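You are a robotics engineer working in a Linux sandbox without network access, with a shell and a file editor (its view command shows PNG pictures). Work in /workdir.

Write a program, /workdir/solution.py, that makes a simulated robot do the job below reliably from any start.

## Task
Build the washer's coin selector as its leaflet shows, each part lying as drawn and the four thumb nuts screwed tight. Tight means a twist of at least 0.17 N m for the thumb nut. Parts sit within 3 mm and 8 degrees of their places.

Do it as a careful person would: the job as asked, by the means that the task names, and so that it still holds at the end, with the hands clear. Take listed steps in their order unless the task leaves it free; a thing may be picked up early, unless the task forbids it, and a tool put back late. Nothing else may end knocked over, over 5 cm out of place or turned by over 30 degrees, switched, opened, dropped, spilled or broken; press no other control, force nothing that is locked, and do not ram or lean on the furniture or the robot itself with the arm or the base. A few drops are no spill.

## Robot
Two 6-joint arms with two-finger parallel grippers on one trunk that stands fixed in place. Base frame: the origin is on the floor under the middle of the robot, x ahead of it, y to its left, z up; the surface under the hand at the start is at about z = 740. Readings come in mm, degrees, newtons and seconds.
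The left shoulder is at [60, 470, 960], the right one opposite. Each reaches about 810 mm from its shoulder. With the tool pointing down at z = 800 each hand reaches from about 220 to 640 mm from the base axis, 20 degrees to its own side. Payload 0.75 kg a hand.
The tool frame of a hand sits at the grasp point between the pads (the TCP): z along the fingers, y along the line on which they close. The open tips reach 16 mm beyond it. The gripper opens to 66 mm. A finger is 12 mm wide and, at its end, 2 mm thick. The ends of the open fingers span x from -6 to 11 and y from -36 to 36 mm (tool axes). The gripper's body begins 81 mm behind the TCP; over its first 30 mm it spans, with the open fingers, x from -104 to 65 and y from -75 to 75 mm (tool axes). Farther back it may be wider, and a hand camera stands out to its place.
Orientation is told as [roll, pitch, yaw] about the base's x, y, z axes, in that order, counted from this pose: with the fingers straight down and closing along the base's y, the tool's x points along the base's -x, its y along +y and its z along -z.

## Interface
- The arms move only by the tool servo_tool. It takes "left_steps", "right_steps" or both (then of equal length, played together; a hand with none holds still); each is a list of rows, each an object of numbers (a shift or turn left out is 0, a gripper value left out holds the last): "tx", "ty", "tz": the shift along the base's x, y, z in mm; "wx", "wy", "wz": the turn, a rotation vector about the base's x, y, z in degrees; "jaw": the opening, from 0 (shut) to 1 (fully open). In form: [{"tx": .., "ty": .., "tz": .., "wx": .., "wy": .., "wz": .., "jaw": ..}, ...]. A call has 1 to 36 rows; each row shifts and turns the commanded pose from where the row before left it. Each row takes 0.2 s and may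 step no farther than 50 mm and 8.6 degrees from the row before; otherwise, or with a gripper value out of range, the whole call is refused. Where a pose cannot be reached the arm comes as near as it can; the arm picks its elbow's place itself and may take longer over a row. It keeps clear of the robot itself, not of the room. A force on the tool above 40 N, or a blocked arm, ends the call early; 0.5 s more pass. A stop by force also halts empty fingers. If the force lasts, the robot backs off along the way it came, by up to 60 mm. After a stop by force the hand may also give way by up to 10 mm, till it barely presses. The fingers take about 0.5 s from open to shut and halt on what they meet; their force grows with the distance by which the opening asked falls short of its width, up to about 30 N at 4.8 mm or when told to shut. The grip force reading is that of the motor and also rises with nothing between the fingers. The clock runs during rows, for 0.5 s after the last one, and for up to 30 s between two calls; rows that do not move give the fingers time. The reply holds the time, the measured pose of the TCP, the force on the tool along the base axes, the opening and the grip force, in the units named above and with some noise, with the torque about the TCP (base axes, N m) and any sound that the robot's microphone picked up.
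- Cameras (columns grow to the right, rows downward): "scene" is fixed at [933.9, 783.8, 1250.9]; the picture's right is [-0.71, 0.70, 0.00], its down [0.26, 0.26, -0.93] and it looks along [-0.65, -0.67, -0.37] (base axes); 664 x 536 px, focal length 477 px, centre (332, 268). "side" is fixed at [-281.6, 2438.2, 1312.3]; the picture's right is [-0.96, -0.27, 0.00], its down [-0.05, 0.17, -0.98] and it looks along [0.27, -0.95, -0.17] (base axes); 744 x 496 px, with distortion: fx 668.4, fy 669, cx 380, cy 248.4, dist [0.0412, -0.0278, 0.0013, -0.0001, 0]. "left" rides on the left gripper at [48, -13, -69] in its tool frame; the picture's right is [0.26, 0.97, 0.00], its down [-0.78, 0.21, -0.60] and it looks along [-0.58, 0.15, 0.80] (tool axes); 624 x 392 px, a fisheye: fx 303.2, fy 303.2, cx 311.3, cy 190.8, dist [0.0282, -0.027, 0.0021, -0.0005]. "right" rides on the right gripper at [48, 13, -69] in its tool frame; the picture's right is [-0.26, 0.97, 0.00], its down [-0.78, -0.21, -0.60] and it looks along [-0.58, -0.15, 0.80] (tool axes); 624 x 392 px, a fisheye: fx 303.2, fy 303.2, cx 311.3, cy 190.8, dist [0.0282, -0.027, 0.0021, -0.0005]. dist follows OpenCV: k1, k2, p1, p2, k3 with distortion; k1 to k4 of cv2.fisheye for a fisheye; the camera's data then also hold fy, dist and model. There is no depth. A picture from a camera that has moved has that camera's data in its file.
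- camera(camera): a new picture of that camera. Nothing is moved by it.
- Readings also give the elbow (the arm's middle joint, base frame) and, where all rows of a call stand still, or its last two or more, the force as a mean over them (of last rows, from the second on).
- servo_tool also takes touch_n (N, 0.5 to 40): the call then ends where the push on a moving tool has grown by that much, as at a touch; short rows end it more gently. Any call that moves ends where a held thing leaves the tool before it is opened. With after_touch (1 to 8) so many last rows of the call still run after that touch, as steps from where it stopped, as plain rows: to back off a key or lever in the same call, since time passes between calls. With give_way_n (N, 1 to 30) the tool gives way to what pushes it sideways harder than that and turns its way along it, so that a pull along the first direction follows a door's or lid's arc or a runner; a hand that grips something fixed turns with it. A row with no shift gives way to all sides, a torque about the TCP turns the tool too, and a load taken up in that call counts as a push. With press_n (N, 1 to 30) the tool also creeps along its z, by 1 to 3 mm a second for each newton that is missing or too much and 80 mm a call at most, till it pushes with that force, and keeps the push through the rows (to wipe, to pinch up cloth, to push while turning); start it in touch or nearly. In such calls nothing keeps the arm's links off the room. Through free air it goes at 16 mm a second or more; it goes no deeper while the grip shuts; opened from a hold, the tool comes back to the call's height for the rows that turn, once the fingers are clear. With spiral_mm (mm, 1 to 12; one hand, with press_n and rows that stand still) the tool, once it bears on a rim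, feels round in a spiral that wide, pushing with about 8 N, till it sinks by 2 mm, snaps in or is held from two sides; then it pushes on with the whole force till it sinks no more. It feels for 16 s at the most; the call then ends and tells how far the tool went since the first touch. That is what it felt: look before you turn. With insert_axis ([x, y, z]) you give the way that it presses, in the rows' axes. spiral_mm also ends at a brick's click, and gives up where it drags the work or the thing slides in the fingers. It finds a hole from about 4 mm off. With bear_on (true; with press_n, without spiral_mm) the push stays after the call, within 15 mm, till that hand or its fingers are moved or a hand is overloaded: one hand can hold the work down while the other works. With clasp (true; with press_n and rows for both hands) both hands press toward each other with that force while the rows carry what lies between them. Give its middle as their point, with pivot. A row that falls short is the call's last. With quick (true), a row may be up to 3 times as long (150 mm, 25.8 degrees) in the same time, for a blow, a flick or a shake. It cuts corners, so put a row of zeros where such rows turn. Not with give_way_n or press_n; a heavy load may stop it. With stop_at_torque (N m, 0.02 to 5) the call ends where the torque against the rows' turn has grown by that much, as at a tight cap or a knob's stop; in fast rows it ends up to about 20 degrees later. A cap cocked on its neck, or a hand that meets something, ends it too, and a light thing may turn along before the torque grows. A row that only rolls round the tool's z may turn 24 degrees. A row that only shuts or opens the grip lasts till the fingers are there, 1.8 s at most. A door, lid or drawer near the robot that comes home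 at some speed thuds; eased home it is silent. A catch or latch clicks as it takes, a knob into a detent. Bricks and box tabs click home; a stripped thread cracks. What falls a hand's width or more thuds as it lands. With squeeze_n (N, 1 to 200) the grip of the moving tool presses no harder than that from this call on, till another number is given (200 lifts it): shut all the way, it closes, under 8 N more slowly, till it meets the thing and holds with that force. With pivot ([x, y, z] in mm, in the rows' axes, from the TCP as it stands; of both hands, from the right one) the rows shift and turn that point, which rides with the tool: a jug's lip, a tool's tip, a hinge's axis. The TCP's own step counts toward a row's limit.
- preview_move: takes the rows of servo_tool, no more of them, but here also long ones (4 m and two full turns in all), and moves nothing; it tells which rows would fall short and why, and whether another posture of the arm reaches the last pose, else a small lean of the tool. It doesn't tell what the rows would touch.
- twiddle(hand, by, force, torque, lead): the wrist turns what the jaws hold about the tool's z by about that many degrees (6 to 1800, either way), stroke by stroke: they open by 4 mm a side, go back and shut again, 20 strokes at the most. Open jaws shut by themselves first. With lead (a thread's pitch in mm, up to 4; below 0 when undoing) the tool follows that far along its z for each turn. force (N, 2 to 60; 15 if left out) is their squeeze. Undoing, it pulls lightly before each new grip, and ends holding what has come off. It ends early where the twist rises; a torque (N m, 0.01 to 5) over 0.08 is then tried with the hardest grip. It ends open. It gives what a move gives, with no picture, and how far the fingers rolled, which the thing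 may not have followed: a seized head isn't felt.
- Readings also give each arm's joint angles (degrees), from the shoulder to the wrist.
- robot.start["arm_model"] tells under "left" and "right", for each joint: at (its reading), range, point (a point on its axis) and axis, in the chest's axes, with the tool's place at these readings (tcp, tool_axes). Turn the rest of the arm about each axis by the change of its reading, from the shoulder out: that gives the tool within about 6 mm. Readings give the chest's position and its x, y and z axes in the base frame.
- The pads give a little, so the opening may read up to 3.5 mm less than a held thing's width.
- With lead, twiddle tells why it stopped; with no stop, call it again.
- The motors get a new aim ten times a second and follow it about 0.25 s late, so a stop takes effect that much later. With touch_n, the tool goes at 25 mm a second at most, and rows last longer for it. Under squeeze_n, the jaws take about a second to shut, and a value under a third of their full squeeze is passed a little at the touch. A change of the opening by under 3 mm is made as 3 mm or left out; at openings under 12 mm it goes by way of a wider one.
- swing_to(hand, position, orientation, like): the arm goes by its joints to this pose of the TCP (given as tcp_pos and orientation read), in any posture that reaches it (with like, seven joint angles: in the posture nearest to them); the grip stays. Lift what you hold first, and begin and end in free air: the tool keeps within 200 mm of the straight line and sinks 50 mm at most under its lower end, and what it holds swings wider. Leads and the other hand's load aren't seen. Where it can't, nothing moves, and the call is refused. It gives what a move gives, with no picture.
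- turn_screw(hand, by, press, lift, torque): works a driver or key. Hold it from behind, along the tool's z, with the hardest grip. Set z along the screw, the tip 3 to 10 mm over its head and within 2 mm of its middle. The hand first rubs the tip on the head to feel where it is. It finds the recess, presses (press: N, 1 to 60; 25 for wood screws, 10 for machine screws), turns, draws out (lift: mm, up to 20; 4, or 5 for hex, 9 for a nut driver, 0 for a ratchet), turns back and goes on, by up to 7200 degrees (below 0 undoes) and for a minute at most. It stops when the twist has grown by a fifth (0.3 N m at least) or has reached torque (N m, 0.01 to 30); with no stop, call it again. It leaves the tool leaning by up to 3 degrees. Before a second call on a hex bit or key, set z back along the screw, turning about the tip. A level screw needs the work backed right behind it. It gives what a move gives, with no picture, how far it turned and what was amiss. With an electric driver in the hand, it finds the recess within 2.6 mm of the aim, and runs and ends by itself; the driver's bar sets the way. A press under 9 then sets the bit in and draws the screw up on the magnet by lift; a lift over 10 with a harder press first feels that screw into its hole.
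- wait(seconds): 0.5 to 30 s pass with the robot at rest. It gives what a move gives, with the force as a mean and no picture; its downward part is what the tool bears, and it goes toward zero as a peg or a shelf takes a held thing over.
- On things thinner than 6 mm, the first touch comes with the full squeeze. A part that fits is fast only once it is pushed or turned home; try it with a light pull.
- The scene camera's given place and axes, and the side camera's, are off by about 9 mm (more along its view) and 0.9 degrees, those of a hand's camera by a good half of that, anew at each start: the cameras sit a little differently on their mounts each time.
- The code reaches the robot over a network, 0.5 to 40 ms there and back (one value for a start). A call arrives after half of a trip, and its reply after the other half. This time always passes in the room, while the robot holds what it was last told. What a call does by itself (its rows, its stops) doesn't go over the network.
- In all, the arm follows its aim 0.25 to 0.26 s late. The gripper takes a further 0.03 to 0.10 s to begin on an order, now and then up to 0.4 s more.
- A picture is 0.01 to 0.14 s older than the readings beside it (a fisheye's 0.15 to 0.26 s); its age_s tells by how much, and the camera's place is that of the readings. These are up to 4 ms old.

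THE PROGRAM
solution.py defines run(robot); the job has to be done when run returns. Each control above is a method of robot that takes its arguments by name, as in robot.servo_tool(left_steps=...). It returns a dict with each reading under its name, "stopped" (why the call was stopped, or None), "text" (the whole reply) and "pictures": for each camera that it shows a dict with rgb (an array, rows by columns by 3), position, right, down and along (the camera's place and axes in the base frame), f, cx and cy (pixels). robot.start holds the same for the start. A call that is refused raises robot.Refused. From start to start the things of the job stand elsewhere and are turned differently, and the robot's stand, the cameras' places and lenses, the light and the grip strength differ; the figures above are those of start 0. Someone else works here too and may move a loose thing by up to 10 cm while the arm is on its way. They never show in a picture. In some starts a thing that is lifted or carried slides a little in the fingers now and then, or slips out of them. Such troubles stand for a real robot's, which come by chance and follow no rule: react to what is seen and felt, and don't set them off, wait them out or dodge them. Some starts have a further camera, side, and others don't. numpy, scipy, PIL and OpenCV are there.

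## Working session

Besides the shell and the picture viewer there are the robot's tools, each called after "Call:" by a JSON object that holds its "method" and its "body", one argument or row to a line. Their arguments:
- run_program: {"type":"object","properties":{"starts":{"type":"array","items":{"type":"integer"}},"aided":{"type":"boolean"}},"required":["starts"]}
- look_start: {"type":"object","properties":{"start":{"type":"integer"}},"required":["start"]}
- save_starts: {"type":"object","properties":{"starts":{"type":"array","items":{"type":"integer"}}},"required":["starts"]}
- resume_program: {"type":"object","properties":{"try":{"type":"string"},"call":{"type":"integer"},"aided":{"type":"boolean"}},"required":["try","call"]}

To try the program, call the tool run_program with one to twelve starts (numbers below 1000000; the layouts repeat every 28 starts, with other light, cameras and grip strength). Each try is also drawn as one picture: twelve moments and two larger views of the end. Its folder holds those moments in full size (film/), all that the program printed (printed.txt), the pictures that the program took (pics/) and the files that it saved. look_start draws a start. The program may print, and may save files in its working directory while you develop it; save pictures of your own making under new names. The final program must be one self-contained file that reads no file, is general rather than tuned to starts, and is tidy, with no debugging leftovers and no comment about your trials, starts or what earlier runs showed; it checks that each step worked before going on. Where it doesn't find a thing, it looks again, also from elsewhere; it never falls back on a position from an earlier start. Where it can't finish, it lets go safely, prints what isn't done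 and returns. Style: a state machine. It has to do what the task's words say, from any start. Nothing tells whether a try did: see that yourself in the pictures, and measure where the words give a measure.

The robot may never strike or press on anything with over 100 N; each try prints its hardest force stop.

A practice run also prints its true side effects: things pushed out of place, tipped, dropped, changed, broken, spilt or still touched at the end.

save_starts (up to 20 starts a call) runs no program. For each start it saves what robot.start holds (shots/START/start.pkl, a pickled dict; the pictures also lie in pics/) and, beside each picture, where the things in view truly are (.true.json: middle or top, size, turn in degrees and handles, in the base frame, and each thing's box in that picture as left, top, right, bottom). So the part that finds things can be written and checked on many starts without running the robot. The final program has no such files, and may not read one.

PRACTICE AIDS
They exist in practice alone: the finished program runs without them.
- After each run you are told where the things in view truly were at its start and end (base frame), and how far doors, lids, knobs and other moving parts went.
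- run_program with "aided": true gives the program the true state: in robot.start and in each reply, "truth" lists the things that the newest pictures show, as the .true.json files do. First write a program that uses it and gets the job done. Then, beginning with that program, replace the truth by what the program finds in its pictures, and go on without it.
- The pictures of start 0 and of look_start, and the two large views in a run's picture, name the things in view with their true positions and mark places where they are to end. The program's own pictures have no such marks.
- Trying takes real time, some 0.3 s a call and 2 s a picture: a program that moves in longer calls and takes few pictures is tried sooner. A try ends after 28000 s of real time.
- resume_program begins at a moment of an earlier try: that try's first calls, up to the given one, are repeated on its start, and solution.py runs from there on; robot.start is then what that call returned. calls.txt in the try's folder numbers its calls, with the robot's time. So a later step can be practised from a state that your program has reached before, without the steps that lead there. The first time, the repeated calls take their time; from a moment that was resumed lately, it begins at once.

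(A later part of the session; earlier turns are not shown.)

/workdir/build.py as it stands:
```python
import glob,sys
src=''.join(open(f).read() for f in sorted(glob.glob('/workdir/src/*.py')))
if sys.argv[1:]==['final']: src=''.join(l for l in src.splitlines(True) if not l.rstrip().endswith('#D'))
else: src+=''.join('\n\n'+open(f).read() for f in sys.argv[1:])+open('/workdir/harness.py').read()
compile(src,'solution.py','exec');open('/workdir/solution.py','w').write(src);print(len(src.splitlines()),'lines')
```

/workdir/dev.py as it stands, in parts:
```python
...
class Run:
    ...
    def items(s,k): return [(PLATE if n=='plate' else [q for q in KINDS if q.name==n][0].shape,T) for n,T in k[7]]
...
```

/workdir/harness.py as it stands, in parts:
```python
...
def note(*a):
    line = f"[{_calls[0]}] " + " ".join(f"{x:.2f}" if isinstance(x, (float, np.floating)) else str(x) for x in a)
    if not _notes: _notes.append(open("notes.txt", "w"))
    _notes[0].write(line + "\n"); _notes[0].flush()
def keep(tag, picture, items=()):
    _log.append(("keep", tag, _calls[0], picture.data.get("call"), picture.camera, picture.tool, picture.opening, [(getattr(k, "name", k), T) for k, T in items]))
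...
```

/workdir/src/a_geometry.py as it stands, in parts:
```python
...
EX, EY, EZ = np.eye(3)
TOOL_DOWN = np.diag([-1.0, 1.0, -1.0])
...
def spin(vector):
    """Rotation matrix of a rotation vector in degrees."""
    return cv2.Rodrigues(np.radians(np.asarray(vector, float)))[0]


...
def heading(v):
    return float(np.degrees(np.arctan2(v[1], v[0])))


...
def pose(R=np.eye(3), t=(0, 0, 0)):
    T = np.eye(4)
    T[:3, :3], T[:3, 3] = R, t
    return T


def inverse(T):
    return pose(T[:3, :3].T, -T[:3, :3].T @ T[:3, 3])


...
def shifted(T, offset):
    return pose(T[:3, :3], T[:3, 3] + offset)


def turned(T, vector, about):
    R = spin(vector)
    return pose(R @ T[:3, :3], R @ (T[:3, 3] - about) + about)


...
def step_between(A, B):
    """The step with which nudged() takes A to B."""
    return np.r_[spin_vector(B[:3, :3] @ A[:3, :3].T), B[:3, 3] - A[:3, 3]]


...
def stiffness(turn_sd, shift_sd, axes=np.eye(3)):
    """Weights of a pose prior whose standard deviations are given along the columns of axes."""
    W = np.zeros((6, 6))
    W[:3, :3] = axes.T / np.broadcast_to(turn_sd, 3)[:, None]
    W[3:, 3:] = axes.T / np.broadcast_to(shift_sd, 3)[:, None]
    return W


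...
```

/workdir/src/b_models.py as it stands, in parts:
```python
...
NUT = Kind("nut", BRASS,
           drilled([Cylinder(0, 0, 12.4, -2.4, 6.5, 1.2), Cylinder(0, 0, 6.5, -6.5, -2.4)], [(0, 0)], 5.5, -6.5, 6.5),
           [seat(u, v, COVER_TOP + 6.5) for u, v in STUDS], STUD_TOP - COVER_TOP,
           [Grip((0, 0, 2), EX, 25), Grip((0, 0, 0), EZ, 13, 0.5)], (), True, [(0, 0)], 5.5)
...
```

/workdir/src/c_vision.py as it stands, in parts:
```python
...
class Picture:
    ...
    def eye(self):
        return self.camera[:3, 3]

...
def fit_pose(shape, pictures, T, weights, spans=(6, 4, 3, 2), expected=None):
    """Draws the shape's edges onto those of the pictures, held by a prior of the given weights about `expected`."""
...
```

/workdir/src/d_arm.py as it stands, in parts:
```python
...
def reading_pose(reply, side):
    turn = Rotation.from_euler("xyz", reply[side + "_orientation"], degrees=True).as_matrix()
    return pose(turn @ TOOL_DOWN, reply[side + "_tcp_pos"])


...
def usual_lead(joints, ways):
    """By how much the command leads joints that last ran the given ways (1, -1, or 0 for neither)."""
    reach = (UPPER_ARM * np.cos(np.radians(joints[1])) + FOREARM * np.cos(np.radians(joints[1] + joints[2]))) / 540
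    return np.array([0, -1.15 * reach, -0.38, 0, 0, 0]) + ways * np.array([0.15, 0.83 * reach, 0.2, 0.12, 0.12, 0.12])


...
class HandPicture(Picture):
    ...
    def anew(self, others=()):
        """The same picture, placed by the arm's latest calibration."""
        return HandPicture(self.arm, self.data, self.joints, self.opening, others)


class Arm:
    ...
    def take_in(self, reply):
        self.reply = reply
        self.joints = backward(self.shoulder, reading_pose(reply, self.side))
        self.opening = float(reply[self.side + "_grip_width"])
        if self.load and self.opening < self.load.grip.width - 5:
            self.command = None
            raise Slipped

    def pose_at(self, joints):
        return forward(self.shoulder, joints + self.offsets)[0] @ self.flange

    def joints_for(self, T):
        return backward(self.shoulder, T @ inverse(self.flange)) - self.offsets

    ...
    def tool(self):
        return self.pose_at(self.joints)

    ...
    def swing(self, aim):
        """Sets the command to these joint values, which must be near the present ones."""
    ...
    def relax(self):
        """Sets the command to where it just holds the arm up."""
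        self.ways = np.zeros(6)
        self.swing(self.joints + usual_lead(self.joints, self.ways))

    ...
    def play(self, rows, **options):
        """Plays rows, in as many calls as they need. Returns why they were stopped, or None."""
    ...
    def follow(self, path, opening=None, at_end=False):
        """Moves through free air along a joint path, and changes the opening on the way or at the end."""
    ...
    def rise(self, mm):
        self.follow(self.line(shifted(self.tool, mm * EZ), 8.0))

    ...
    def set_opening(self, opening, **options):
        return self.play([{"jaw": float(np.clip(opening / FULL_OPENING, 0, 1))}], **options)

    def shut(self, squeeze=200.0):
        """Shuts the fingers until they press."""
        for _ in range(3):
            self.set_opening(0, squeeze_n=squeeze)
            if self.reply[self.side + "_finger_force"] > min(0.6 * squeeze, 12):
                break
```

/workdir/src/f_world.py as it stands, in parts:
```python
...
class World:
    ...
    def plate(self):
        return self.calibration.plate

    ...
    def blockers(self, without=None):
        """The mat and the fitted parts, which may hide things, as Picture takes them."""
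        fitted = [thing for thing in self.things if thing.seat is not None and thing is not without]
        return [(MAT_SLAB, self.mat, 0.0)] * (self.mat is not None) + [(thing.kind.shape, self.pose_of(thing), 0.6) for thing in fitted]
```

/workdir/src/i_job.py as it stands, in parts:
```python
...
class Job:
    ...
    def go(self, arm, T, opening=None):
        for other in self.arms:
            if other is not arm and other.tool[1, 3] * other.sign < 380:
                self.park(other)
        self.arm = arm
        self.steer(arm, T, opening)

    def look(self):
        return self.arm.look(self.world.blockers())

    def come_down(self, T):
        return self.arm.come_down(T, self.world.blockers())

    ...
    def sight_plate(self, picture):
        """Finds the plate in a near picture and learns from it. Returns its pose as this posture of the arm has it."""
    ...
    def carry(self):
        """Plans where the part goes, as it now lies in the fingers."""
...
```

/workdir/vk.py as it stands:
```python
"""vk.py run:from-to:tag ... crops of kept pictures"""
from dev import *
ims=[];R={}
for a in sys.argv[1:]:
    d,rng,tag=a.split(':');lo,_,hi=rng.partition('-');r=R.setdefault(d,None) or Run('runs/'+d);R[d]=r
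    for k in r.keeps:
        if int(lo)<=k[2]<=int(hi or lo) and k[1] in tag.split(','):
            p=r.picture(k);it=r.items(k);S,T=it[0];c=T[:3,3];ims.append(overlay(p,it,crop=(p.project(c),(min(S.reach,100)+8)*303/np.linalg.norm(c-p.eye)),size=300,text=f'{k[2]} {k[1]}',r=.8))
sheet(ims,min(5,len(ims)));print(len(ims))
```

```bash
cd /workdir && cut -c1-230 runs/021_start27/notes.txt | grep -v "  sight" | sed 's/  */ /g'
```

```text
[533] NUT 0.69 [ 0.35 1.35 -0.23 0.14 -1.37 9.29] plate [436.85 -1.83 760.61] -90.61 axis [-0.07 0. 0.04 -0.16 0.2 25. ]
[536] down [-0.08 -0.16 -0.01 -0.17 0.69 -0.24] trim [-0. 0.18 -0.4 -0.08 0.36 0.03]
[536] NUT 0.58 [-1.1 0.36 -0.1 0.07 -1.63 9.16] plate [436.77 -1.88 760.53] -90.72 axis [-0.08 -0.17 -0.05 -0.17 0.57 -0.21]
[539] down [-0.13 0.1 0.04 0.04 0.67 0.02] trim [-0.08 0.25 -0.52 0.03 0.44 -0.08]
[539] NUT 0.60 [-0.74 -0.43 -0. -0.05 -1.58 8.94] plate [436.79 -2. 760.62] -90.70 axis [-0.13 0.1 0.22 0.13 0.76 -0.23]
[540] shut tq [0.12, 0.13, 0.04] F [-0.6, 0.7, 3.5] j6 119.90 open 24.00 8.10 t 791.60
[541] rolled tq [0.17, 0.13, 0.07] F [1.0, -0.3, 0.7] j6 -119.80 open 23.60 10.40 t 794.50
[543] back tq [0.18, 0.22, -0.09] F [-9.4, -2.9, 2.8] j6 118.60 open 31.80 0.00 t 798.20
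[544] NUT 0.73 [ 0.88 1.97 -0.33 -0.37 -0.63 5.66] plate [437.45 -2.59 761.96] -90.60 axis [ -0.16 1.41 -2.89 -30.71 -18.59 -5.49]
[547] shut tq [-0.03, -0.12, -0.1] F [-5.8, -3.0, 1.7] j6 119.50 open 0.00 0.10 t 802.10
[548] >> servo_tool stopped in row 10 (left hand): the torque grew by the amount asked; the commanded pose is now the measured one
[548] rolled tq [-0.03, 0.02, 0.03] F [-2.2, 1.8, -0.3] j6 -50.20 open 0.00 0.00 t 805.20
[552] NUT 0.77 [ 0.16 0.2 0.11 -1.26 -0.75 6.86] plate [437.32 -2.29 762.29] -90.76 axis [ 0.49 1.92 -3.44 -36.15 -19.25 -4.68]
[555] down [ 0.12 0.08 0.18 0.29 -1.26 0.19] trim [-0.03 0.08 -0.17 0.02 0.18 0.08]
[555] NUT 0.65 [ 1.39 -1.35 -0.24 -0.76 -0.56 7.21] plate [437.8 -2.01 761.82] -90.60 axis [ 0.11 0.07 -0.12 0.05 -1.46 0.62]
[556] shut tq [0.03, -0.03, 0.0] F [-0.8, 0.9, 3.1] j6 59.90 open 24.10 8.40 t 813.70
[557] inc tq [0.1, 0.17, 0.07] F [4.2, -5.2, 4.5] j6 55.50 open 24.10 8.50 t 814.50
[558] inc tq [0.09, 0.2, 0.09] F [2.1, -2.3, 4.6] j6 50.50 open 24.10 8.80 t 815.20
[559] inc tq [-0.01, 0.09, 0.11] F [1.7, -1.0, 5.0] j6 45.50 open 24.10 8.80 t 816.00
[560] NUT 0.69 [ 0.58 -1.69 -0.09 -0.66 -0.05 6.91] plate [437.72 -2.22 761.87] -90.66 axis [ 0.12 0.04 -0.02 0.37 -0.06 -1.11]
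[561] inc tq [0.02, 0.07, 0.06] F [0.3, -1.0, 4.1] j6 40.40 open 24.10 8.60 t 817.50
[562] inc tq [-0.15, -0.2, -0.01] F [-6.8, 8.8, 3.1] j6 34.80 open 24.10 8.70 t 818.20
[563] inc tq [-0.04, 0.09, 0.11] F [-2.2, 3.2, 3.6] j6 30.30 open 24.10 8.90 t 818.90
[564] NUT 0.68 [-0.07 -1.96 -0.14 -0.64 0.02 6.94] plate [437.45 -2.33 761.78] -90.75 axis [ 0.14 0.16 0.04 0.35 -0.24 -1.08]
[565] inc tq [-0.14, 0.02, 0.08] F [-1.2, 1.5, 4.5] j6 25.30 open 24.10 8.40 t 820.30
[566] inc tq [-0.2, -0.05, 0.11] F [-2.6, 3.0, 4.5] j6 20.20 open 24.10 8.50 t 821.00
[567] inc tq [-0.04, 0.07, 0.08] F [-0.3, -0.1, 4.7] j6 15.20 open 24.10 8.60 t 821.90
[568] NUT 0.71 [-0.44 -1.54 -0.18 -0.82 0.31 7.1 ] plate [437.78 -2.34 761.56] -90.71 axis [ 0.18 0.14 -0. 0.29 -0.25 -1.24]
[569] inc tq [0.06, 0.17, 0.11] F [1.6, -1.3, 4.8] j6 10.20 open 24.10 8.40 t 823.30
[570] shut tq [-0.03, -0.01, 0.05] F [0.0, 0.5, 4.8] j6 10.10 open 23.60 21.20 t 824.50
[571] inc tq [0.09, 0.15, 0.08] F [1.6, -0.6, 5.6] j6 5.40 open 23.60 21.10 t 825.30
[572] inc tq [0.08, 0.2, 0.07] F [1.7, -2.3, 5.3] j6 0.40 open 23.60 20.50 t 826.00
[573] inc tq [0.0, 0.1, 0.08] F [0.2, -0.5, 5.6] j6 -4.70 open 23.60 21.40 t 826.90
[574] NUT 0.69 [-0.64 -1.43 -0.13 -0.98 1.38 7.61] plate [438.49 -2.86 760.8 ] -90.47 axis [ 0.21 0.09 -0.04 -0.19 0.54 -0.55]
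[575] inc tq [0.12, 0.22, 0.11] F [1.7, -2.5, 4.9] j6 -9.80 open 23.60 21.40 t 828.30
[576] inc tq [0.04, 0.17, 0.1] F [1.1, -1.9, 6.4] j6 -14.70 open 23.60 21.20 t 829.00
[577] inc tq [0.01, 0.14, 0.13] F [0.6, -0.6, 5.0] j6 -19.70 open 23.60 21.00 t 829.80
[578] NUT 0.66 [-1.57 -0.77 -0.18 -0.9 0.33 7.11] plate [437.91 -2.29 761.35] -90.83 axis [ 0.25 0.03 -0.2 -0.4 -0.6 -0.85]
[579] inc tq [0.09, 0.19, 0.07] F [0.9, -2.0, 5.1] j6 -24.50 open 23.60 20.80 t 831.20
[580] inc tq [-0.14, -0.26, -0.02] F [-4.7, 6.2, 0.7] j6 -30.00 open 23.60 21.60 t 832.00
[581] inc tq [-0.03, 0.03, 0.1] F [0.7, -0.9, 4.9] j6 -34.70 open 23.60 21.00 t 832.90
[582] NUT 0.66 [-1.71 0.15 -0.19 -0.3 0.65 6.7 ] plate [437.72 -2.14 761.89] -90.68 axis [ 0.24 0.03 -0.17 -0.08 -0.5 -1.39]
[583] inc tq [-0.13, -0.34, -0.04] F [-7.7, 9.1, 3.2] j6 -39.80 open 23.60 21.00 t 834.30
```

```bash
cd /workdir && cat > q.py <<'EOF'
from dev import *
r=Run('runs/'+sys.argv[1]); a,b=int(sys.argv[2]),int(sys.argv[3])
for n in range(a,b+1):
    if n not in r.calls: continue
    name,_,k,q=r.calls[n]
    if name=='camera': print(n,'camera'); continue
    s='left' if 'left_steps' in k or k.get('hand')=='left' else 'right'
    rows=k.get(s+'_steps'); o={a:b for a,b in k.items() if not a.endswith('_steps') and a not in('like','position','orientation','hand')}
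    tot={a:round(sum(x.get(a,0) for x in rows),1) for a in ('tx','ty','tz','wx','wy','wz')} if rows else ''
    print(n,name,len(rows) if rows else '',[v for v in tot.values()] if tot else '',o,'->',q[s+'_tcp_pos'],q[s+'_joint angles'],q[s+'_force'],q[s+'_grip_width'],q['time_s'],q['stopped'] or '')
EOF
python3 q.py 021_start27 537 552; python3 vk.py 021_start27:533-582:check
```

```text
537 swing_to   {} -> [381.8, 81.6, 808.6] [50.9, 41.6, 0.0, 75.5, -1.6, 64.7, 120.1] [2.4, -3.3, -6.3] 35.9 788.6 
538 swing_to   {} -> [383.4, 85.6, 800.8] [50.4, 41.9, 0.0, 76.5, -1.5, 63.3, 119.8] [0.3, -1.4, 4.1] 35.9 789.4 
539 camera
540 servo_tool 1 [0, 0, 0, 0, 0, 0] {'squeeze_n': 10} -> [383.8, 87.2, 798.6] [50.4, 42.2, 0.0, 76.6, -1.8, 63.2, 119.9] [-0.6, 0.7, 3.5] 24.0 791.6 
541 servo_tool 11 [0, 0, 0, 1.5, 8.7, -239.8] {'stop_at_torque': 0.1} -> [383.2, 85.7, 798.0] [50.5, 42.2, 0.0, 76.5, -1.7, 63.1, -119.8] [1.0, -0.3, 0.7] 23.6 794.5 
542 servo_tool 1 [0, 0, 0, 0, 0, 0] {} -> [383.1, 86.7, 798.3] [50.5, 42.2, 0.0, 76.5, -1.9, 63.4, -119.8] [-0.5, 1.0, 2.7] 33.7 795.5 
543 servo_tool 11 [0, 0, 0, -1.5, -8.7, 239.8] {} -> [353.5, 66.4, 796.8] [54.1, 42.3, 0.0, 76.8, -0.3, 63.6, 118.6] [-9.4, -2.9, 2.8] 31.8 798.2 
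544 camera
545 servo_tool 1 [0, 0, 0, 0, 0, 0] {'squeeze_n': 10} -> [364.5, 71.6, 796.9] [53.0, 42.3, 0.0, 76.7, -1.0, 63.0, 119.4] [-5.4, -2.8, 1.3] 0.0 800.6 
546 servo_tool 1 [0, 0, 0, 0, 0, 0] {'squeeze_n': 10} -> [364.6, 71.6, 796.9] [53.0, 42.3, 0.0, 76.6, -1.0, 63.0, 119.4] [-6.0, -3.9, 1.6] 0.0 801.3 
547 servo_tool 1 [0, 0, 0, 0, 0, 0] {'squeeze_n': 10} -> [364.6, 71.6, 796.9] [53.0, 42.3, 0.0, 76.6, -1.0, 63.0, 119.5] [-5.8, -3.0, 1.7] 0.0 802.1 
548 servo_tool 11 [0, 0, 0, 1.5, 8.7, -239.8] {'stop_at_torque': 0.1} -> [362.5, 77.1, 797.1] [52.7, 42.1, 0.0, 77.0, -0.9, 64.2, -50.2] [-2.2, 1.8, -0.3] 0.0 805.2 stopped in row 10 (left hand): the torque grew by the amount asked; the commanded pose is now the measured one
549 servo_tool 1 [0, 0, 0, 0, 0, 0] {} -> [348.4, 66.9, 797.5] [54.5, 42.1, 0.0, 77.0, -0.4, 64.4, -49.3] [-7.4, 2.7, 2.2] 33.0 806.2 
550 swing_to   {} -> [348.0, 66.9, 797.6] [54.6, 42.1, 0.0, 77.0, -0.4, 64.4, -49.3] [-3.1, 4.2, -0.4] 33.8 807.0 
551 servo_tool 10 [-0.4, -0.0, 0.1, 1.7, -3.5, 109.3] {} -> [347.7, 66.7, 798.0] [54.6, 42.0, 0.0, 77.0, -0.3, 64.5, 59.6] [1.1, -1.3, -0.2] 34.0 809.5 
552 camera
12
```

View /workdir/pics/m1.png

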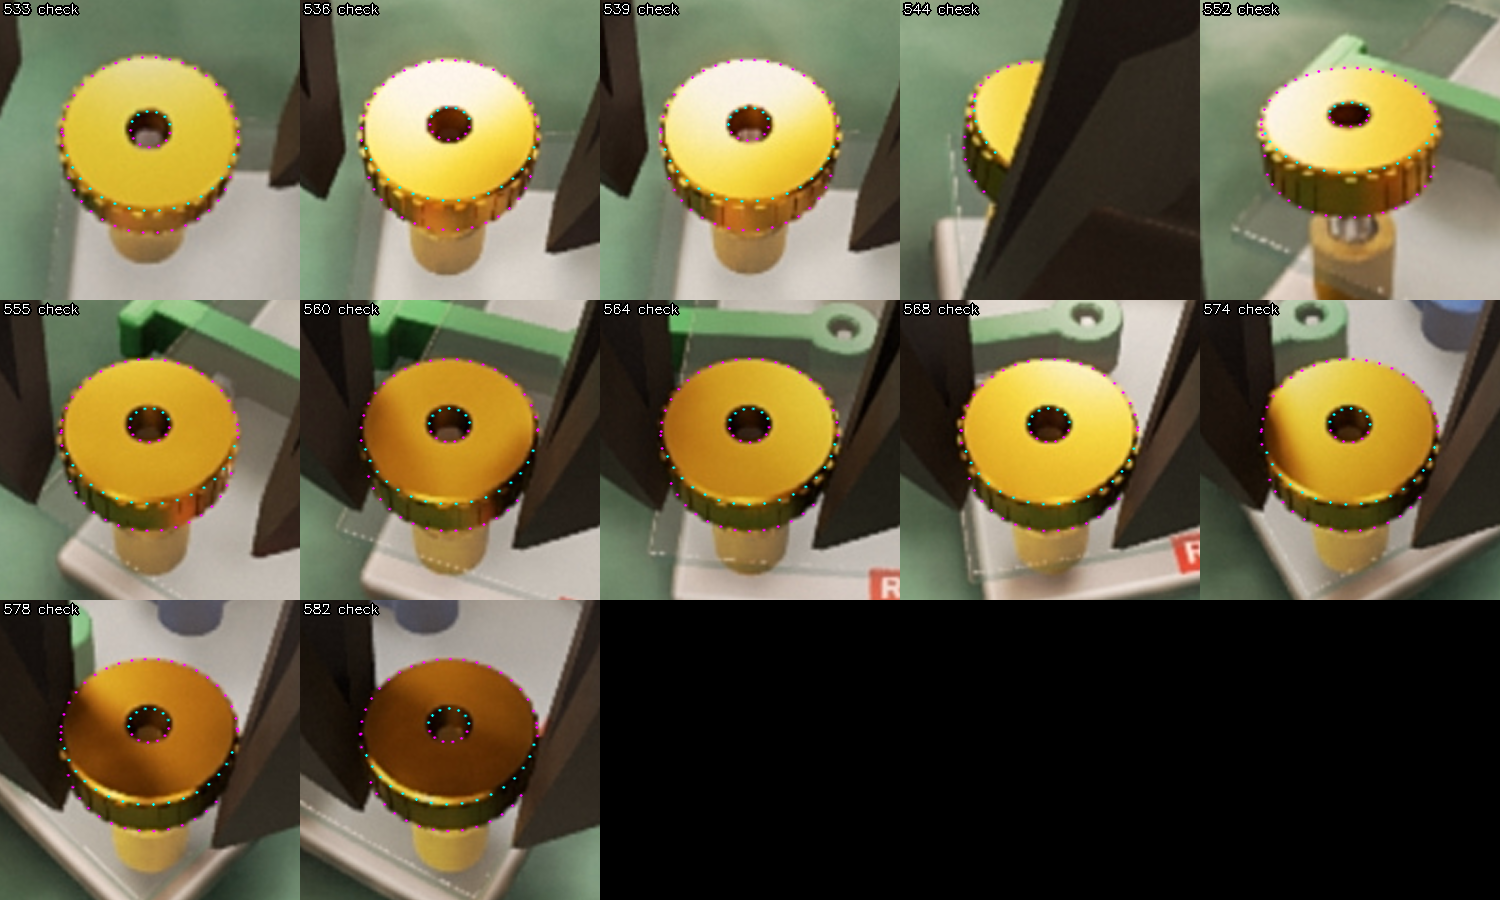

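```bash
cd /workdir
cat > x.py <<'EOF'
LIMIT=531+130
RESUME=('020_start27',531)
def resumed(job, robot):
    world, arm, thing = job.world, job.arm, job.thing
    def tell(tag):
        r=arm.reply; s=arm.side
        note(tag, "tq", -np.dot(r[s+"_wrist_torque"], reading_pose(r,s)[:3,2]), "F", r[s+"_force"], "p", r[s+"_tcp_pos"], "j6", arm.joints[5], "open", arm.opening, r[s+"_finger_force"])
    def tool_at(plate, twist, h=7.5):
        c = (plate @ thing.seat)[:3,3] + EZ*(16+h-6.5)
        T = pose(spin(EZ*heading(c-arm.shoulder)) @ TOOL_DOWN, c) @ arm.flange
        j = arm.joints_for(T); j[5]=twist
        return arm.pose_at(j)
    def measure(pic):
        P = job.sight_plate(pic)
        pic = pic.anew(world.blockers(without=thing))
        T = P @ thing.seat
        fits=[fit_pose(NUT.shape,[pic],shifted(T,z*EZ),stiffness(.3,[.3,.3,3]),(4,3,2)) for z in (0,2,4,6,8)]
        fit=max(fits,key=lambda f:f.score)
        note("  NUT", fit.score, step_between(T,fit.T)[3:], "plate", P[:3,3], heading(P[:,0]), "axis", step_between(tool_at(P,arm.joints[5]), arm.tool)[3:])
        keep("check", pic, [(NUT, fit.T)])
        return P
    def roll(by, **o):
        z = arm.command[:3,2]
        n = int(abs(by)/o.pop("step",23.5))+1
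        rows=[dict(zip(("wx","wy","wz"),(z*by/n).tolist())) for _ in range(n)]
        return arm.play(rows,**o)
    def centre(P, twist, h):
        g = arm.joints_for(tool_at(P,twist,h)); arm.ways=np.zeros(6)
        arm.swing(g+usual_lead(g,arm.ways))
    job.go(arm, tool_at(world.plate, -120, 30), 37)
    P = measure(job.look())
    centre(P,-120,9); P = measure(job.look())
    for k in range(14):
        arm.shut(10)
        stopped = roll(240, stop_at_torque=0.15); tell("rolled")
        if stopped: break
        arm.set_opening(37)
        roll(-240); tell("back")
        P = measure(job.look())
        if k==4: centre(P,-120,7.5)
    arm.set_opening(37)
    centre(P,-60,7.5); P = measure(job.look())
    for squeeze in (6,12,200):
        arm.shut(squeeze); tell("shut")
        for k in range(8):
            roll(6); tell("inc")
            if k%4==3: P=measure(job.look())
    arm.set_opening(37); arm.rise(30)
EOF
python3 build.py x.py
```

```text
2130 lines
```

Call:
{"method": "resume_program", "body": {
  "try": "020_start27",
  "call": 531
}}

```text
start 27: the program ran to its end; ended at 915 s after 94 calls; force stops 1, the hardest at 40 N; side effects: cs nut4 is still touched; picture: runs/022_start27/film.png
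truly, at the start (base frame, mm): long coin ramp middle [396.0, -207.0, 758.0], turned -164.0 degrees; short coin ramp middle [521.0, -389.0, 758.0], turned -32.0 degrees; parting wedge middle [602.0, -231.0, 747.0], turned 23.0 degrees; brake magnet middle [274.0, -98.0, 758.0], turned 48.0 degrees; gauge roller middle [382.0, -412.0, 758.0], turned 34.0 degrees; bounce anvil middle [429.0, -403.0, 758.0], turned -87.0 degrees; coin cradle middle [536.0, 136.0, 758.0], turned 16.0 degrees; return lever middle [321.0, -342.0, 758.0], turned -7.0 degrees; counting switch middle [552.0, -60.0, 758.0], turned 137.0 degrees; selector cover middle [490.0, 275.0, 776.0], turned -90.0 degrees; cover spacer middle [276.0, 104.0, 759.0], turned -80.0 degrees; cover spacer middle [341.0, 48.0, 759.0], turned 52.0 degrees; cover spacer middle [580.0, 314.0, 748.0], turned 81.0 degrees; cover spacer middle [278.0, 336.0, 759.0], turned -150.0 degrees; thumb nut middle [307.0, -24.0, 757.0], turned 89.0 degrees; thumb nut middle [333.0, 150.0, 757.0], turned 86.0 degrees
truly, at the end (base frame, mm): long coin ramp middle [462.0, 33.0, 768.0], turned 76.0 degrees; short coin ramp middle [422.0, -39.0, 768.0], turned 108.0 degrees; parting wedge middle [387.0, 0.0, 768.0], turned -88.0 degrees; brake magnet middle [488.0, -5.0, 768.0], turned -100.0 degrees; gauge roller middle [464.0, -34.0, 768.0], turned -101.0 degrees; bounce anvil middle [447.0, -82.0, 768.0], turned -90.0 degrees; coin cradle middle [421.0, 23.0, 768.0], turned -90.0 degrees; return lever middle [425.0, 87.0, 768.0], turned -89.0 degrees; counting switch middle [390.0, -47.0, 768.0], turned -91.0 degrees; selector cover middle [434.0, 0.0, 788.0], turned -89.0 degrees; cover spacer middle [487.0, -83.0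, 769.0], turned -61.0 degrees; cover spacer middle [382.0, -83.0, 769.0], turned 139.0 degrees; cover spacer middle [486.0, 83.0, 769.0], turned 26.0 degrees; cover spacer middle [381.0, 82.0, 769.0], turned -142.0 degrees; thumb nut middle [307.0, -24.0, 757.0], turned 89.0 degrees; thumb nut middle [333.0, 150.0, 757.0], turned 86.0 degrees
MB 134 calls 625 real 335 cpu 3
```

```bash
cd /workdir; cut -c1-230 runs/022_start27/notes.txt | grep -v "  sight" | sed 's/  */ /g'
```

```text
[533] NUT 0.62 [ 0.18 -1.06 8.52] plate [436.73 -1.71 760.8 ] -90.63 axis [-0.38 0.01 22.26]
[535] NUT 0.60 [ 0.14 -0.66 7.63] plate [436.67 -2.02 760.85] -90.70 axis [ 0.81 -1.4 8.73]
[537] rolled tq 0.01 F [-5.3, 6.8, 1.3] p [384.3, 85.9, 811.2] j6 119.52 open 23.60 11.50
[539] back tq 0.00 F [1.1, -2.3, 2.6] p [384.3, 85.0, 810.7] j6 -119.37 open 36.70 0.10
[540] NUT 0.59 [ 0.12 -0.7 6.99] plate [436.93 -1.91 760.51] -90.64 axis [ 0.66 -0.02 5.87]
[542] rolled tq 0.07 F [1.7, -2.0, 3.6] p [383.9, 85.5, 809.8] j6 119.25 open 23.60 11.00
[544] back tq -0.02 F [0.7, -1.9, 2.8] p [383.5, 85.4, 809.5] j6 -119.31 open 36.70 0.00
[545] NUT 0.57 [ 0.02 -0.74 6.41] plate [437.03 -2.17 761.02] -90.64 axis [ 0.59 -0.27 4.31]
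[547] rolled tq -0.00 F [-4.5, 4.7, 0.3] p [383.1, 85.4, 808.9] j6 119.45 open 23.80 10.10
[549] back tq -0.03 F [-0.5, 1.4, 0.9] p [383.1, 86.4, 809.1] j6 -119.71 open 36.70 0.00
[550] NUT 0.60 [-0.03 -0.9 5.58] plate [437.21 -2.22 761.07] -90.72 axis [-0.41 1.04 3.88]
[552] rolled tq 0.03 F [5.2, -5.3, 4.5] p [384.0, 85.6, 808.3] j6 119.55 open 23.80 8.90
[554] back tq -0.02 F [-2.7, 4.2, 0.4] p [383.5, 86.5, 808.3] j6 -119.64 open 36.70 0.10
[555] NUT 0.62 [-0.04 -1. 5.31] plate [437.2 -2.18 761.06] -90.72 axis [0.26 1.05 3.15]
[557] rolled tq 0.03 F [0.4, 0.2, 0.0] p [383.4, 85.5, 807.8] j6 119.32 open 23.80 8.60
[559] back tq 0.03 F [0.8, -1.5, -0.5] p [383.4, 86.1, 807.9] j6 -119.78 open 36.70 0.00
[560] NUT 0.61 [ 0.17 -0.89 4.76] plate [437.34 -2.25 760.84] -90.66 axis [0.33 1.23 2.69]
[563] rolled tq 0.04 F [-2.5, 2.8, -0.5] p [383.6, 85.7, 807.0] j6 119.50 open 23.80 8.70
[565] back tq -0.02 F [-2.3, 2.7, 0.7] p [383.4, 86.5, 807.0] j6 -119.54 open 36.70 0.10
[566] NUT 0.58 [-0.02 -1.07 3.11] plate [437.84 -1.98 761.4 ] -90.60 axis [-0.09 0.59 1.93]
[568] rolled tq 0.01 F [1.5, -1.6, 0.1] p [383.4, 85.6, 806.5] j6 119.38 open 23.60 10.20
[570] back tq -0.03 F [-4.7, 5.3, -0.5] p [382.6, 86.6, 806.6] j6 -119.52 open 36.70 0.10
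[571] NUT 0.55 [-0.11 -0.99 2.31] plate [437.27 -2.27 761.05] -90.83 axis [-1.15 1.01 1.19]
[573] rolled tq 0.08 F [1.7, -2.9, 0.0] p [383.2, 85.2, 806.5] j6 119.33 open 23.80 8.30
[575] back tq 0.00 F [-0.5, 0.2, -1.5] p [382.9, 85.5, 806.6] j6 -119.55 open 36.70 0.00
[576] NUT 0.58 [-0.15 -1.13 2.21] plate [437.01 -2.06 760.78] -90.92 axis [-0.73 0.02 1.43]
[578] rolled tq 0.09 F [2.0, -2.0, -0.8] p [384.4, 86.3, 806.4] j6 118.80 open 24.10 9.60
[580] back tq -0.02 F [-4.4, 4.5, -0.3] p [383.4, 86.6, 806.2] j6 -119.56 open 37.10 0.00
[581] NUT 0.53 [-0.24 -0.93 1.13] plate [437.16 -2.48 761. ] -90.81 axis [-0.26 0.85 0.46]
[583] >> servo_tool stopped in row 11 (left hand): the held thing left the tool; the commanded pose is now the measured one
[583] rolled tq -0.05 F [3.3, -2.6, -0.6] p [395.2, 92.8, 807.0] j6 119.88 open 0.00 17.30
[585] >> swing_to stopped (left hand): the force on the tool passed its limit at 40 N (the readings are from after the stop); the commanded pose is now the measured one
[586] NUT 0.74 [0.22 0.75 0.89] plate [436.37 -2.19 761.37] -89.96 axis [10.73 15.78 -2.23]
[587] shut tq -0.16 F [-5.2, 3.6, 5.6] p [385.8, 100.5, 805.3] j6 42.54 open 16.70 3.90
[588] inc tq -0.07 F [-4.4, 2.4, 5.9] p [385.2, 99.6, 805.2] j6 48.53 open 13.40 4.10
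[589] inc tq -0.01 F [-0.1, -3.0, 5.8] p [385.0, 98.9, 805.1] j6 54.15 open 12.20 4.10
[590] inc tq 0.04 F [-6.5, 5.7, 2.4] p [386.1, 99.7, 805.1] j6 59.66 open 8.30 4.20
[591] inc tq 0.03 F [-2.1, 2.1, 0.5] p [392.8, 101.6, 805.0] j6 65.61 open 0.00 0.20
[592] NUT 0.00 [0. 0. 0.] plate [436.94 -2.8 761. ] -90.04 axis [ 9.82 15.47 -0.88]
[593] inc tq 0.03 F [0.9, -0.3, 0.4] p [393.5, 101.2, 805.0] j6 71.26 open 0.00 0.00
[594] inc tq 0.05 F [2.2, -3.3, -0.7] p [394.2, 100.8, 804.9] j6 77.22 open 0.00 0.00
[595] inc tq 0.02 F [5.9, -6.7, -1.8] p [393.9, 101.8, 803.3] j6 83.05 open 0.00 0.00
[596] inc tq 0.06 F [3.4, -3.4, -1.6] p [394.1, 101.9, 803.3] j6 89.07 open 0.00 0.00
[597] NUT 0.00 [0. 0. 0.] plate [436.85 -2.68 761.27] -90.10 axis [10.74 15.89 -2.5 ]
[600] shut tq 0.06 F [3.2, -2.8, -0.3] p [394.1, 101.9, 803.4] j6 89.16 open 0.00 0.10
[601] inc tq 0.08 F [3.0, -2.6, -1.5] p [394.3, 102.0, 803.5] j6 95.15 open 0.00 0.10
[602] inc tq 0.08 F [7.1, -7.7, -0.9] p [394.5, 102.2, 803.0] j6 100.93 open 0.00 0.00
[603] inc tq 0.04 F [7.1, -8.8, -1.6] p [394.5, 102.5, 802.5] j6 107.07 open 0.00 0.10
[604] inc tq 0.02 F [4.6, -4.6, -3.6] p [394.6, 102.1, 801.5] j6 113.12 open 0.00 0.00
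[605] NUT 0.00 [0. 0. 0.] plate [436.91 -2.68 761.64] -90.05 axis [10.98 16.8 -4.89]
[606] inc tq -0.02 F [7.3, -7.5, -1.8] p [394.7, 101.7, 801.7] j6 119.04 open 0.00 0.00
[607] inc tq 0.07 F [7.7, -8.1, -2.5] p [394.5, 101.9, 801.6] j6 124.95 open 0.00 0.10
[608] inc tq -0.02 F [5.3, -6.5, -3.2] p [393.7, 102.5, 800.0] j6 131.33 open 0.00 0.00
[609] inc tq 0.03 F [3.9, -4.0, -4.1] p [393.7, 102.9, 799.9] j6 137.23 open 0.00 0.00
[610] NUT 0.00 [0. 0. 0.] plate [436.33 -4. 760.98] -90.11 axis [10.46 19.19 -5.83]
[613] shut tq 0.04 F [3.5, -4.7, -3.0] p [393.6, 102.9, 800.4] j6 137.33 open 0.00 0.10
[614] inc tq -0.04 F [6.9, -8.2, -3.6] p [393.6, 102.7, 799.6] j6 143.57 open 0.00 0.00
[615] inc tq -0.03 F [7.7, -7.8, -4.6] p [393.5, 102.3, 799.6] j6 149.60 open 0.00 0.10
[616] inc tq -0.03 F [6.4, -7.0, -5.5] p [392.8, 102.1, 798.9] j6 155.78 open 0.00 0.10
[617] inc tq -0.01 F [9.6, -11.1, -4.7] p [393.0, 102.4, 797.9] j6 161.77 open 0.00 0.10
[618] NUT 0.90 [ 0. -0.09 7.48] plate [436.9 -2.31 763.02] -89.77 axis [10.41 17.54 -8.85]
[619] inc tq -0.02 F [3.2, -4.3, -5.3] p [391.9, 102.5, 797.9] j6 167.98 open 0.00 0.00
[620] inc tq 0.04 F [4.5, -6.5, -3.4] p [392.0, 102.4, 798.1] j6 173.68 open 0.00 0.20
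[621] >> servo_tool left hand out of reach, approached as far as the arm can: row 1 (row 1: joint 6 at its end (1 is at the shoulder); short by 2.0 mm and 4.0 degrees)
[621] inc tq 0.09 F [6.9, -8.3, -5.3] p [391.9, 102.2, 798.4] j6 174.76 open 0.00 0.00
[622] >> servo_tool left hand out of reach, approached as far as the arm can: row 1 (row 1: joint 6 at its end (1 is at the shoulder); short by 1.0 mm and 6.0 degrees)
[622] inc tq 0.05 F [6.8, -7.2, -4.4] p [391.8, 102.0, 798.4] j6 175.51 open 0.00 0.10
[623] NUT 0.61 [ 0.55 -0.52 -0.97] plate [436.24 -2.98 762.88] -90.10 axis [ 9.63 17.65 -7.47]
[625] >> servo_tool left hand out of reach, approached as far as the arm can: row 1 (row 1: joint 6 at its end (1 is at the shoulder); short by 4.0 mm and 8.0 degrees)
```

```bash
cd /workdir
python3 - <<'EOF'
s=open('/workdir/x.py').read()
i=s.index("    job.go(arm, tool_at")
s=s[:i]+'''    def arc(P, by, step, **o):
        c=(P@thing.seat)[:3,3]; n=int(abs(by)/step+0.99); T=arm.command
        rows=[]
        for k in range(n):
            U=turned(T,-EZ*by/n,c); rows.append(dict(zip(arm.ROW_KEYS,step_between(T,U).tolist()))); T=U
        return arm.play(rows,**o)
    def centre3(P, twist, h):
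        T=tool_at(P,twist,h); T=shifted(T,-3.3*T[:3,0])
        g = arm.joints_for(T); arm.ways=np.zeros(6)
        arm.swing(g+usual_lead(g,arm.ways))
    job.go(arm, tool_at(world.plate, -120, 30), 37)
    P = measure(job.look())
    centre(P,-150,7); P = measure(job.look())
    for k in range(7):
        arm.shut(200)
        stopped = roll(300, stop_at_torque=0.15); tell("rolled")
        if stopped: break
        arm.set_opening(37)
        roll(-300)
    for k in range(4):
        centre3(P,-150,6.5); P = measure(job.look())
        arm.shut(200)
        stopped = arc(P,280,8, stop_at_torque=0.08); tell("arc")
        if stopped: break
        arm.set_opening(40)
        arc(P,-280,24,quick=True)
    for again in range(2):
        arm.set_opening(40); tell("opened")
        c=(P@thing.seat)[:3,3]
        arm.relax(); arm.rise(15)
        arm.follow([arm.joints+np.eye(6)[5]*(-60-arm.joints[5])*(k+1)/3 for k in range(3)])
        centre3(P,-60,7); P = measure(job.look())
        arm.shut(200); tell("shut"); p0=arm.tool
        for k in range(22):
            arc(P,3,3); tell("inc")
            off=carry(arm.tool@inverse(p0),c)-c
            if np.linalg.norm(off[:2])>3.5: note("off",off); break
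            if k%6==5: measure(job.look())
        measure(job.look())
    arm.set_opening(40); arm.rise(30)
'''
open('/workdir/x.py','w').write(s)
EOF
python3 build.py x.py
```

```text
2151 lines
```

Call:
{"method": "resume_program", "body": {
  "try": "020_start27",
  "call": 531
}}

```text
start 27: the program ran to its end; ended at 903 s after 98 calls; force stops 0; side effects: none; picture: runs/023_start27/film.png
truly, at the start (base frame, mm): long coin ramp middle [396.0, -207.0, 758.0], turned -164.0 degrees; short coin ramp middle [521.0, -389.0, 758.0], turned -32.0 degrees; parting wedge middle [602.0, -231.0, 747.0], turned 23.0 degrees; brake magnet middle [274.0, -98.0, 758.0], turned 48.0 degrees; gauge roller middle [382.0, -412.0, 758.0], turned 34.0 degrees; bounce anvil middle [429.0, -403.0, 758.0], turned -87.0 degrees; coin cradle middle [536.0, 136.0, 758.0], turned 16.0 degrees; return lever middle [321.0, -342.0, 758.0], turned -7.0 degrees; counting switch middle [552.0, -60.0, 758.0], turned 137.0 degrees; selector cover middle [490.0, 275.0, 776.0], turned -90.0 degrees; cover spacer middle [276.0, 104.0, 759.0], turned -80.0 degrees; cover spacer middle [341.0, 48.0, 759.0], turned 52.0 degrees; cover spacer middle [580.0, 314.0, 748.0], turned 81.0 degrees; cover spacer middle [278.0, 336.0, 759.0], turned -150.0 degrees; thumb nut middle [307.0, -24.0, 757.0], turned 89.0 degrees; thumb nut middle [333.0, 150.0, 757.0], turned 86.0 degrees
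truly, at the end (base frame, mm): long coin ramp middle [463.0, 33.0, 768.0], turned 76.0 degrees; short coin ramp middle [422.0, -39.0, 768.0], turned 108.0 degrees; parting wedge middle [387.0, 0.0, 768.0], turned -89.0 degrees; brake magnet middle [488.0, -6.0, 768.0], turned -100.0 degrees; gauge roller middle [464.0, -34.0, 768.0], turned -101.0 degrees; bounce anvil middle [447.0, -82.0, 768.0], turned -90.0 degrees; coin cradle middle [421.0, 23.0, 768.0], turned -90.0 degrees; return lever middle [426.0, 87.0, 768.0], turned -89.0 degrees; counting switch middle [390.0, -47.0, 768.0], turned -91.0 degrees; selector cover middle [435.0, -1.0, 788.0], turned -90.0 degrees; cover spacer middle [487.0, -83.0, 769.0], turned -61.0 degrees; cover spacer middle [381.0, -83.0, 769.0], turned 139.0 degrees; cover spacer middle [487.0, 83.0, 769.0], turned 26.0 degrees; cover spacer middle [381.0, 82.0, 769.0], turned -142.0 degrees; thumb nut middle [307.0, -24.0, 757.0], turned 89.0 degrees; thumb nut middle [333.0, 150.0, 757.0], turned 86.0 degrees
MB 134 calls 629 real 386 cpu 2
```

```bash
cd /workdir; cut -c1-230 runs/023_start27/notes.txt | grep -v "  sight" | sed 's/  */ /g'
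```

```text
[533] NUT 0.64 [ 0.12 -0.99 8.23] plate [437.1 -1.58 760.8 ] -90.56 axis [ 0.02 0.21 22.08]
[535] NUT 0.68 [ 0.92 -0.66 7.98] plate [436.26 -2.39 761. ] -90.53 axis [1.12 0.36 4.57]
[537] rolled tq 0.05 F [-2.3, 2.0, 1.4] p [384.0, 85.5, 808.7] j6 149.19 open 23.50 22.00
[541] rolled tq 0.03 F [-0.5, 2.3, 0.3] p [383.9, 85.6, 807.5] j6 149.33 open 23.50 22.30
[545] rolled tq -0.04 F [4.1, -4.7, 3.6] p [383.6, 85.6, 807.0] j6 149.86 open 23.50 22.00
[549] rolled tq 0.09 F [-0.7, -0.7, 0.8] p [383.4, 85.6, 806.0] j6 149.33 open 23.50 21.40
[553] rolled tq 0.07 F [-3.5, 5.9, -0.6] p [382.9, 85.6, 805.5] j6 149.41 open 23.50 22.00
[557] rolled tq -0.02 F [-6.2, 6.4, -0.1] p [383.1, 85.6, 805.0] j6 149.55 open 23.50 21.90
[561] rolled tq 0.04 F [-2.6, 3.0, 0.2] p [382.7, 85.7, 804.4] j6 149.29 open 23.50 22.00
[565] NUT 0.60 [ 0.78 -0.78 2.01] plate [436.24 -2.21 761.38] -90.54 axis [-1.89 3.44 -3.47]
[567] >> servo_tool stopped in row 9 (left hand): the torque grew by the amount asked; the commanded pose is now the measured one
[567] arc tq -0.12 F [-2.6, 4.9, 0.9] p [384.2, 87.9, 801.4] j6 -88.76 open 23.60 21.80
[568] opened tq -0.03 F [-7.0, 7.3, -0.3] p [384.1, 88.3, 802.9] j6 -89.62 open 39.40 0.00
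[573] NUT 0.69 [-0.77 -0.5 1.95] plate [436.22 -2.55 761.88] -90.20 axis [4.01 2.75 3.59]
[574] shut tq 0.02 F [-1.4, 2.7, 4.2] p [385.9, 87.1, 809.6] j6 -59.66 open 23.50 22.40
[575] inc tq 0.15 F [-8.0, 9.9, 2.4] p [385.6, 86.8, 809.6] j6 -57.76 open 23.50 21.70
[576] inc tq 0.25 F [2.4, -2.8, 7.4] p [385.7, 86.7, 809.2] j6 -55.46 open 23.60 23.00
[577] inc tq 0.25 F [3.1, -3.1, 5.7] p [385.8, 86.4, 808.6] j6 -52.32 open 23.60 21.70
[578] inc tq 0.22 F [-0.8, 1.8, 2.6] p [386.2, 86.3, 808.6] j6 -49.38 open 23.80 22.40
[579] inc tq 0.15 F [-4.6, 5.5, 2.4] p [386.1, 86.1, 808.6] j6 -46.13 open 24.00 21.80
[580] inc tq 0.18 F [0.4, 0.0, 5.0] p [386.9, 86.0, 808.7] j6 -42.79 open 24.00 22.20
[581] NUT 0.65 [-0.82 -0.05 1.46] plate [436.34 -2.42 761.81] -90.19 axis [5.36 0.25 2.62]
[582] inc tq 0.10 F [-7.0, 8.6, 1.4] p [386.8, 85.8, 808.7] j6 -39.67 open 23.80 21.70
[583] inc tq 0.08 F [2.3, -4.0, 5.2] p [387.4, 85.5, 808.5] j6 -36.18 open 23.60 22.10
[584] inc tq 0.04 F [-2.2, 3.2, 2.1] p [387.3, 85.2, 808.5] j6 -32.97 open 23.50 21.40
[585] inc tq 0.17 F [3.1, -2.5, 4.6] p [387.7, 84.9, 808.4] j6 -30.64 open 23.50 22.10
[586] inc tq 0.16 F [0.7, 0.2, 2.2] p [387.5, 84.7, 808.4] j6 -27.87 open 23.50 21.10
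[587] inc tq 0.27 F [3.6, -3.8, 4.2] p [387.7, 84.7, 808.1] j6 -25.60 open 23.50 22.30
[588] NUT 0.63 [-0.71 0.16 1.46] plate [436.32 -2.38 761.92] -90.29 axis [ 6.12 -1.45 2.47]
[589] inc tq 0.22 F [1.2, -0.6, 1.8] p [387.7, 84.3, 808.0] j6 -22.27 open 23.60 22.00
[590] inc tq 0.22 F [-2.9, 3.5, 0.5] p [387.2, 83.9, 808.1] j6 -19.15 open 23.80 21.90
[591] inc tq 0.19 F [4.1, -3.7, 3.3] p [387.6, 83.5, 808.0] j6 -16.18 open 24.00 21.90
[592] inc tq 0.12 F [0.4, -1.4, 2.2] p [387.7, 83.3, 808.0] j6 -12.50 open 24.00 21.40
[593] inc tq 0.09 F [6.1, -6.7, 3.3] p [388.0, 82.8, 807.7] j6 -9.35 open 23.80 22.40
[593] off [ 3.39 -0.95 -1.8 ]
[594] NUT 0.69 [-1. 0.33 1.99] plate [436.25 -2.39 761.94] -90.34 axis [ 5.86 -3.58 2.1 ]
[595] opened tq 0.06 F [-7.1, 7.9, 1.4] p [386.4, 82.9, 807.9] j6 -8.72 open 39.80 0.10
[600] NUT 0.68 [-0.89 -0.46 2.18] plate [436.5 -2.21 761.44] -90.24 axis [ 4.53 -1. 6.41]
[601] shut tq -0.02 F [-3.3, 2.7, 5.2] p [386.3, 86.9, 810.9] j6 -59.62 open 5.30 21.60
[602] inc tq -0.00 F [-3.5, 5.5, 6.5] p [386.3, 86.7, 810.9] j6 -56.92 open 5.30 21.60
[603] inc tq 0.12 F [3.7, -3.5, 9.0] p [386.2, 86.5, 810.8] j6 -54.30 open 5.30 22.10
[604] inc tq 0.04 F [-0.3, 0.3, 6.8] p [386.0, 86.5, 810.9] j6 -51.11 open 5.30 22.10
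[605] inc tq 0.05 F [4.7, -5.1, 8.7] p [385.9, 86.2, 810.8] j6 -48.13 open 5.30 22.50
[606] inc tq 0.08 F [-8.6, 9.4, 5.1] p [385.9, 86.0, 810.9] j6 -45.09 open 5.30 22.10
[607] inc tq 0.07 F [2.4, -3.5, 9.7] p [386.3, 85.8, 811.0] j6 -42.16 open 5.30 21.90
[608] NUT 0.72 [-0.57 -0.05 0.76] plate [436.84 -2.6 761.88] -90.16 axis [4.4 0.11 4.98]
[609] inc tq 0.02 F [3.3, -4.7, 9.4] p [386.3, 85.6, 811.0] j6 -39.01 open 5.30 21.90
[610] inc tq 0.09 F [-5.0, 5.6, 7.8] p [386.2, 85.4, 811.1] j6 -36.25 open 5.30 22.00
[611] inc tq 0.04 F [-6.1, 8.9, 5.4] p [386.0, 85.2, 811.1] j6 -33.13 open 5.30 21.40
[612] inc tq -0.06 F [-3.3, 3.7, 6.1] p [385.8, 85.1, 811.1] j6 -30.17 open 5.30 21.30
[613] inc tq 0.01 F [-2.9, 4.5, 7.2] p [385.8, 84.9, 811.1] j6 -26.97 open 5.30 21.70
[614] inc tq 0.08 F [3.7, -3.0, 7.2] p [386.0, 84.7, 811.1] j6 -24.39 open 5.30 21.80
[615] NUT 0.68 [-0.32 0.27 0.3 ] plate [436.67 -2.63 761.89] -90.17 axis [ 4.2 -0.98 5.03]
[616] inc tq 0.09 F [3.5, -4.0, 8.2] p [386.3, 84.3, 810.8] j6 -21.56 open 5.30 22.20
[617] inc tq 0.08 F [2.8, -3.1, 8.5] p [386.3, 84.0, 810.8] j6 -18.39 open 5.30 21.80
[618] inc tq 0.06 F [-0.8, 1.8, 5.3] p [386.1, 83.8, 810.8] j6 -14.93 open 5.30 22.00
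[619] inc tq 0.12 F [2.5, -3.8, 8.6] p [385.8, 83.9, 811.0] j6 -12.47 open 5.30 22.40
[620] inc tq 0.03 F [3.3, -3.4, 7.6] p [385.7, 83.7, 811.0] j6 -9.31 open 5.30 21.80
[621] inc tq 0.05 F [2.5, -2.4, 8.2] p [385.6, 83.5, 811.0] j6 -6.35 open 5.30 21.90
[622] NUT 0.46 [-0.06 -0.05 6.86] plate [438.95 -3.26 763.72] -90.33 axis [ 2.28 -2.15 5.08]
[623] inc tq -0.02 F [-3.4, 5.2, 6.1] p [385.4, 83.4, 811.0] j6 -2.79 open 5.30 21.90
[624] inc tq 0.06 F [2.3, -1.2, 9.1] p [385.7, 83.1, 811.1] j6 0.00 open 5.30 22.30
[625] inc tq 0.08 F [3.1, -3.3, 7.6] p [385.7, 82.9, 811.1] j6 2.58 open 5.30 22.50
[626] inc tq 0.02 F [-3.4, 5.3, 6.0] p [385.6, 82.7, 811.1] j6 5.83 open 5.30 21.70
[627] NUT 0.59 [0.09 0.95 2.21] plate [439.53 -3.55 758.71] -88.83 axis [ 2.67 -1.73 9.86]
```

```bash
cd /workdir
python3 - <<'EOF'
s=open('/workdir/x.py').read()
i=s.index("    for k in range(4):\n        centre3")
s=s[:i]+'''    def down3(P, twist, h, x=3.3):
        T=tool_at(P,twist,h); T=shifted(T,-x*T[:3,0])
        arm.relax(); arm.rise(10)
        arm.follow([arm.joints+np.eye(6)[5]*(twist-arm.joints[5])*(k+1)/3 for k in range(3)])
        for _ in range(2): pic=job.come_down(T)
        return measure(pic)
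    def truth():
        r=robot.camera(camera=arm.side); c=(world.plate@thing.seat)[:3,3]
        for t in r.get("truth",[]):
            if "nut" in str(t.get("name",t)) and np.linalg.norm(np.array(t.get("middle",t.get("top")))[:2]-c[:2])<15: note("   TRUE",t)
    P=down3(P,-100,6); truth()
    arm.shut(200); tell("shut")
    for tq in (0.08,0.08,0.08,0.08):
        held=arm.command
        stopped = arc(P,120 if tq and not job.counts["a"] else 15,4 if not job.counts["a"] else 1, stop_at_torque=tq); tell("arc"); job.counts["a"]+=1
        truth()
        if arm.command is None: arm.command=reading_pose(arm.reply,arm.side)
    for tq in (0.15,0.2,0.25,0.3,0.36):
        arm.set_opening(40); P=down3(P,-60,6)
        arm.shut(200); tell("shut")
        stopped = arc(P,30,1.5, stop_at_torque=tq); tell(f"arc {tq}"); truth()
    arm.set_opening(40); P=down3(P,0,6,0)
    r=robot.twiddle(hand=arm.side,by=90,force=30,torque=0.25,lead=1.0); arm.take_in(r); arm.command=None; tell("twiddle"); note(r["text"][:600]); truth()
    arm.set_opening(40); arm.relax(); arm.rise(30)
'''
open('/workdir/x.py','w').write(s)
EOF
python3 build.py x.py
```

```text
2154 lines
```

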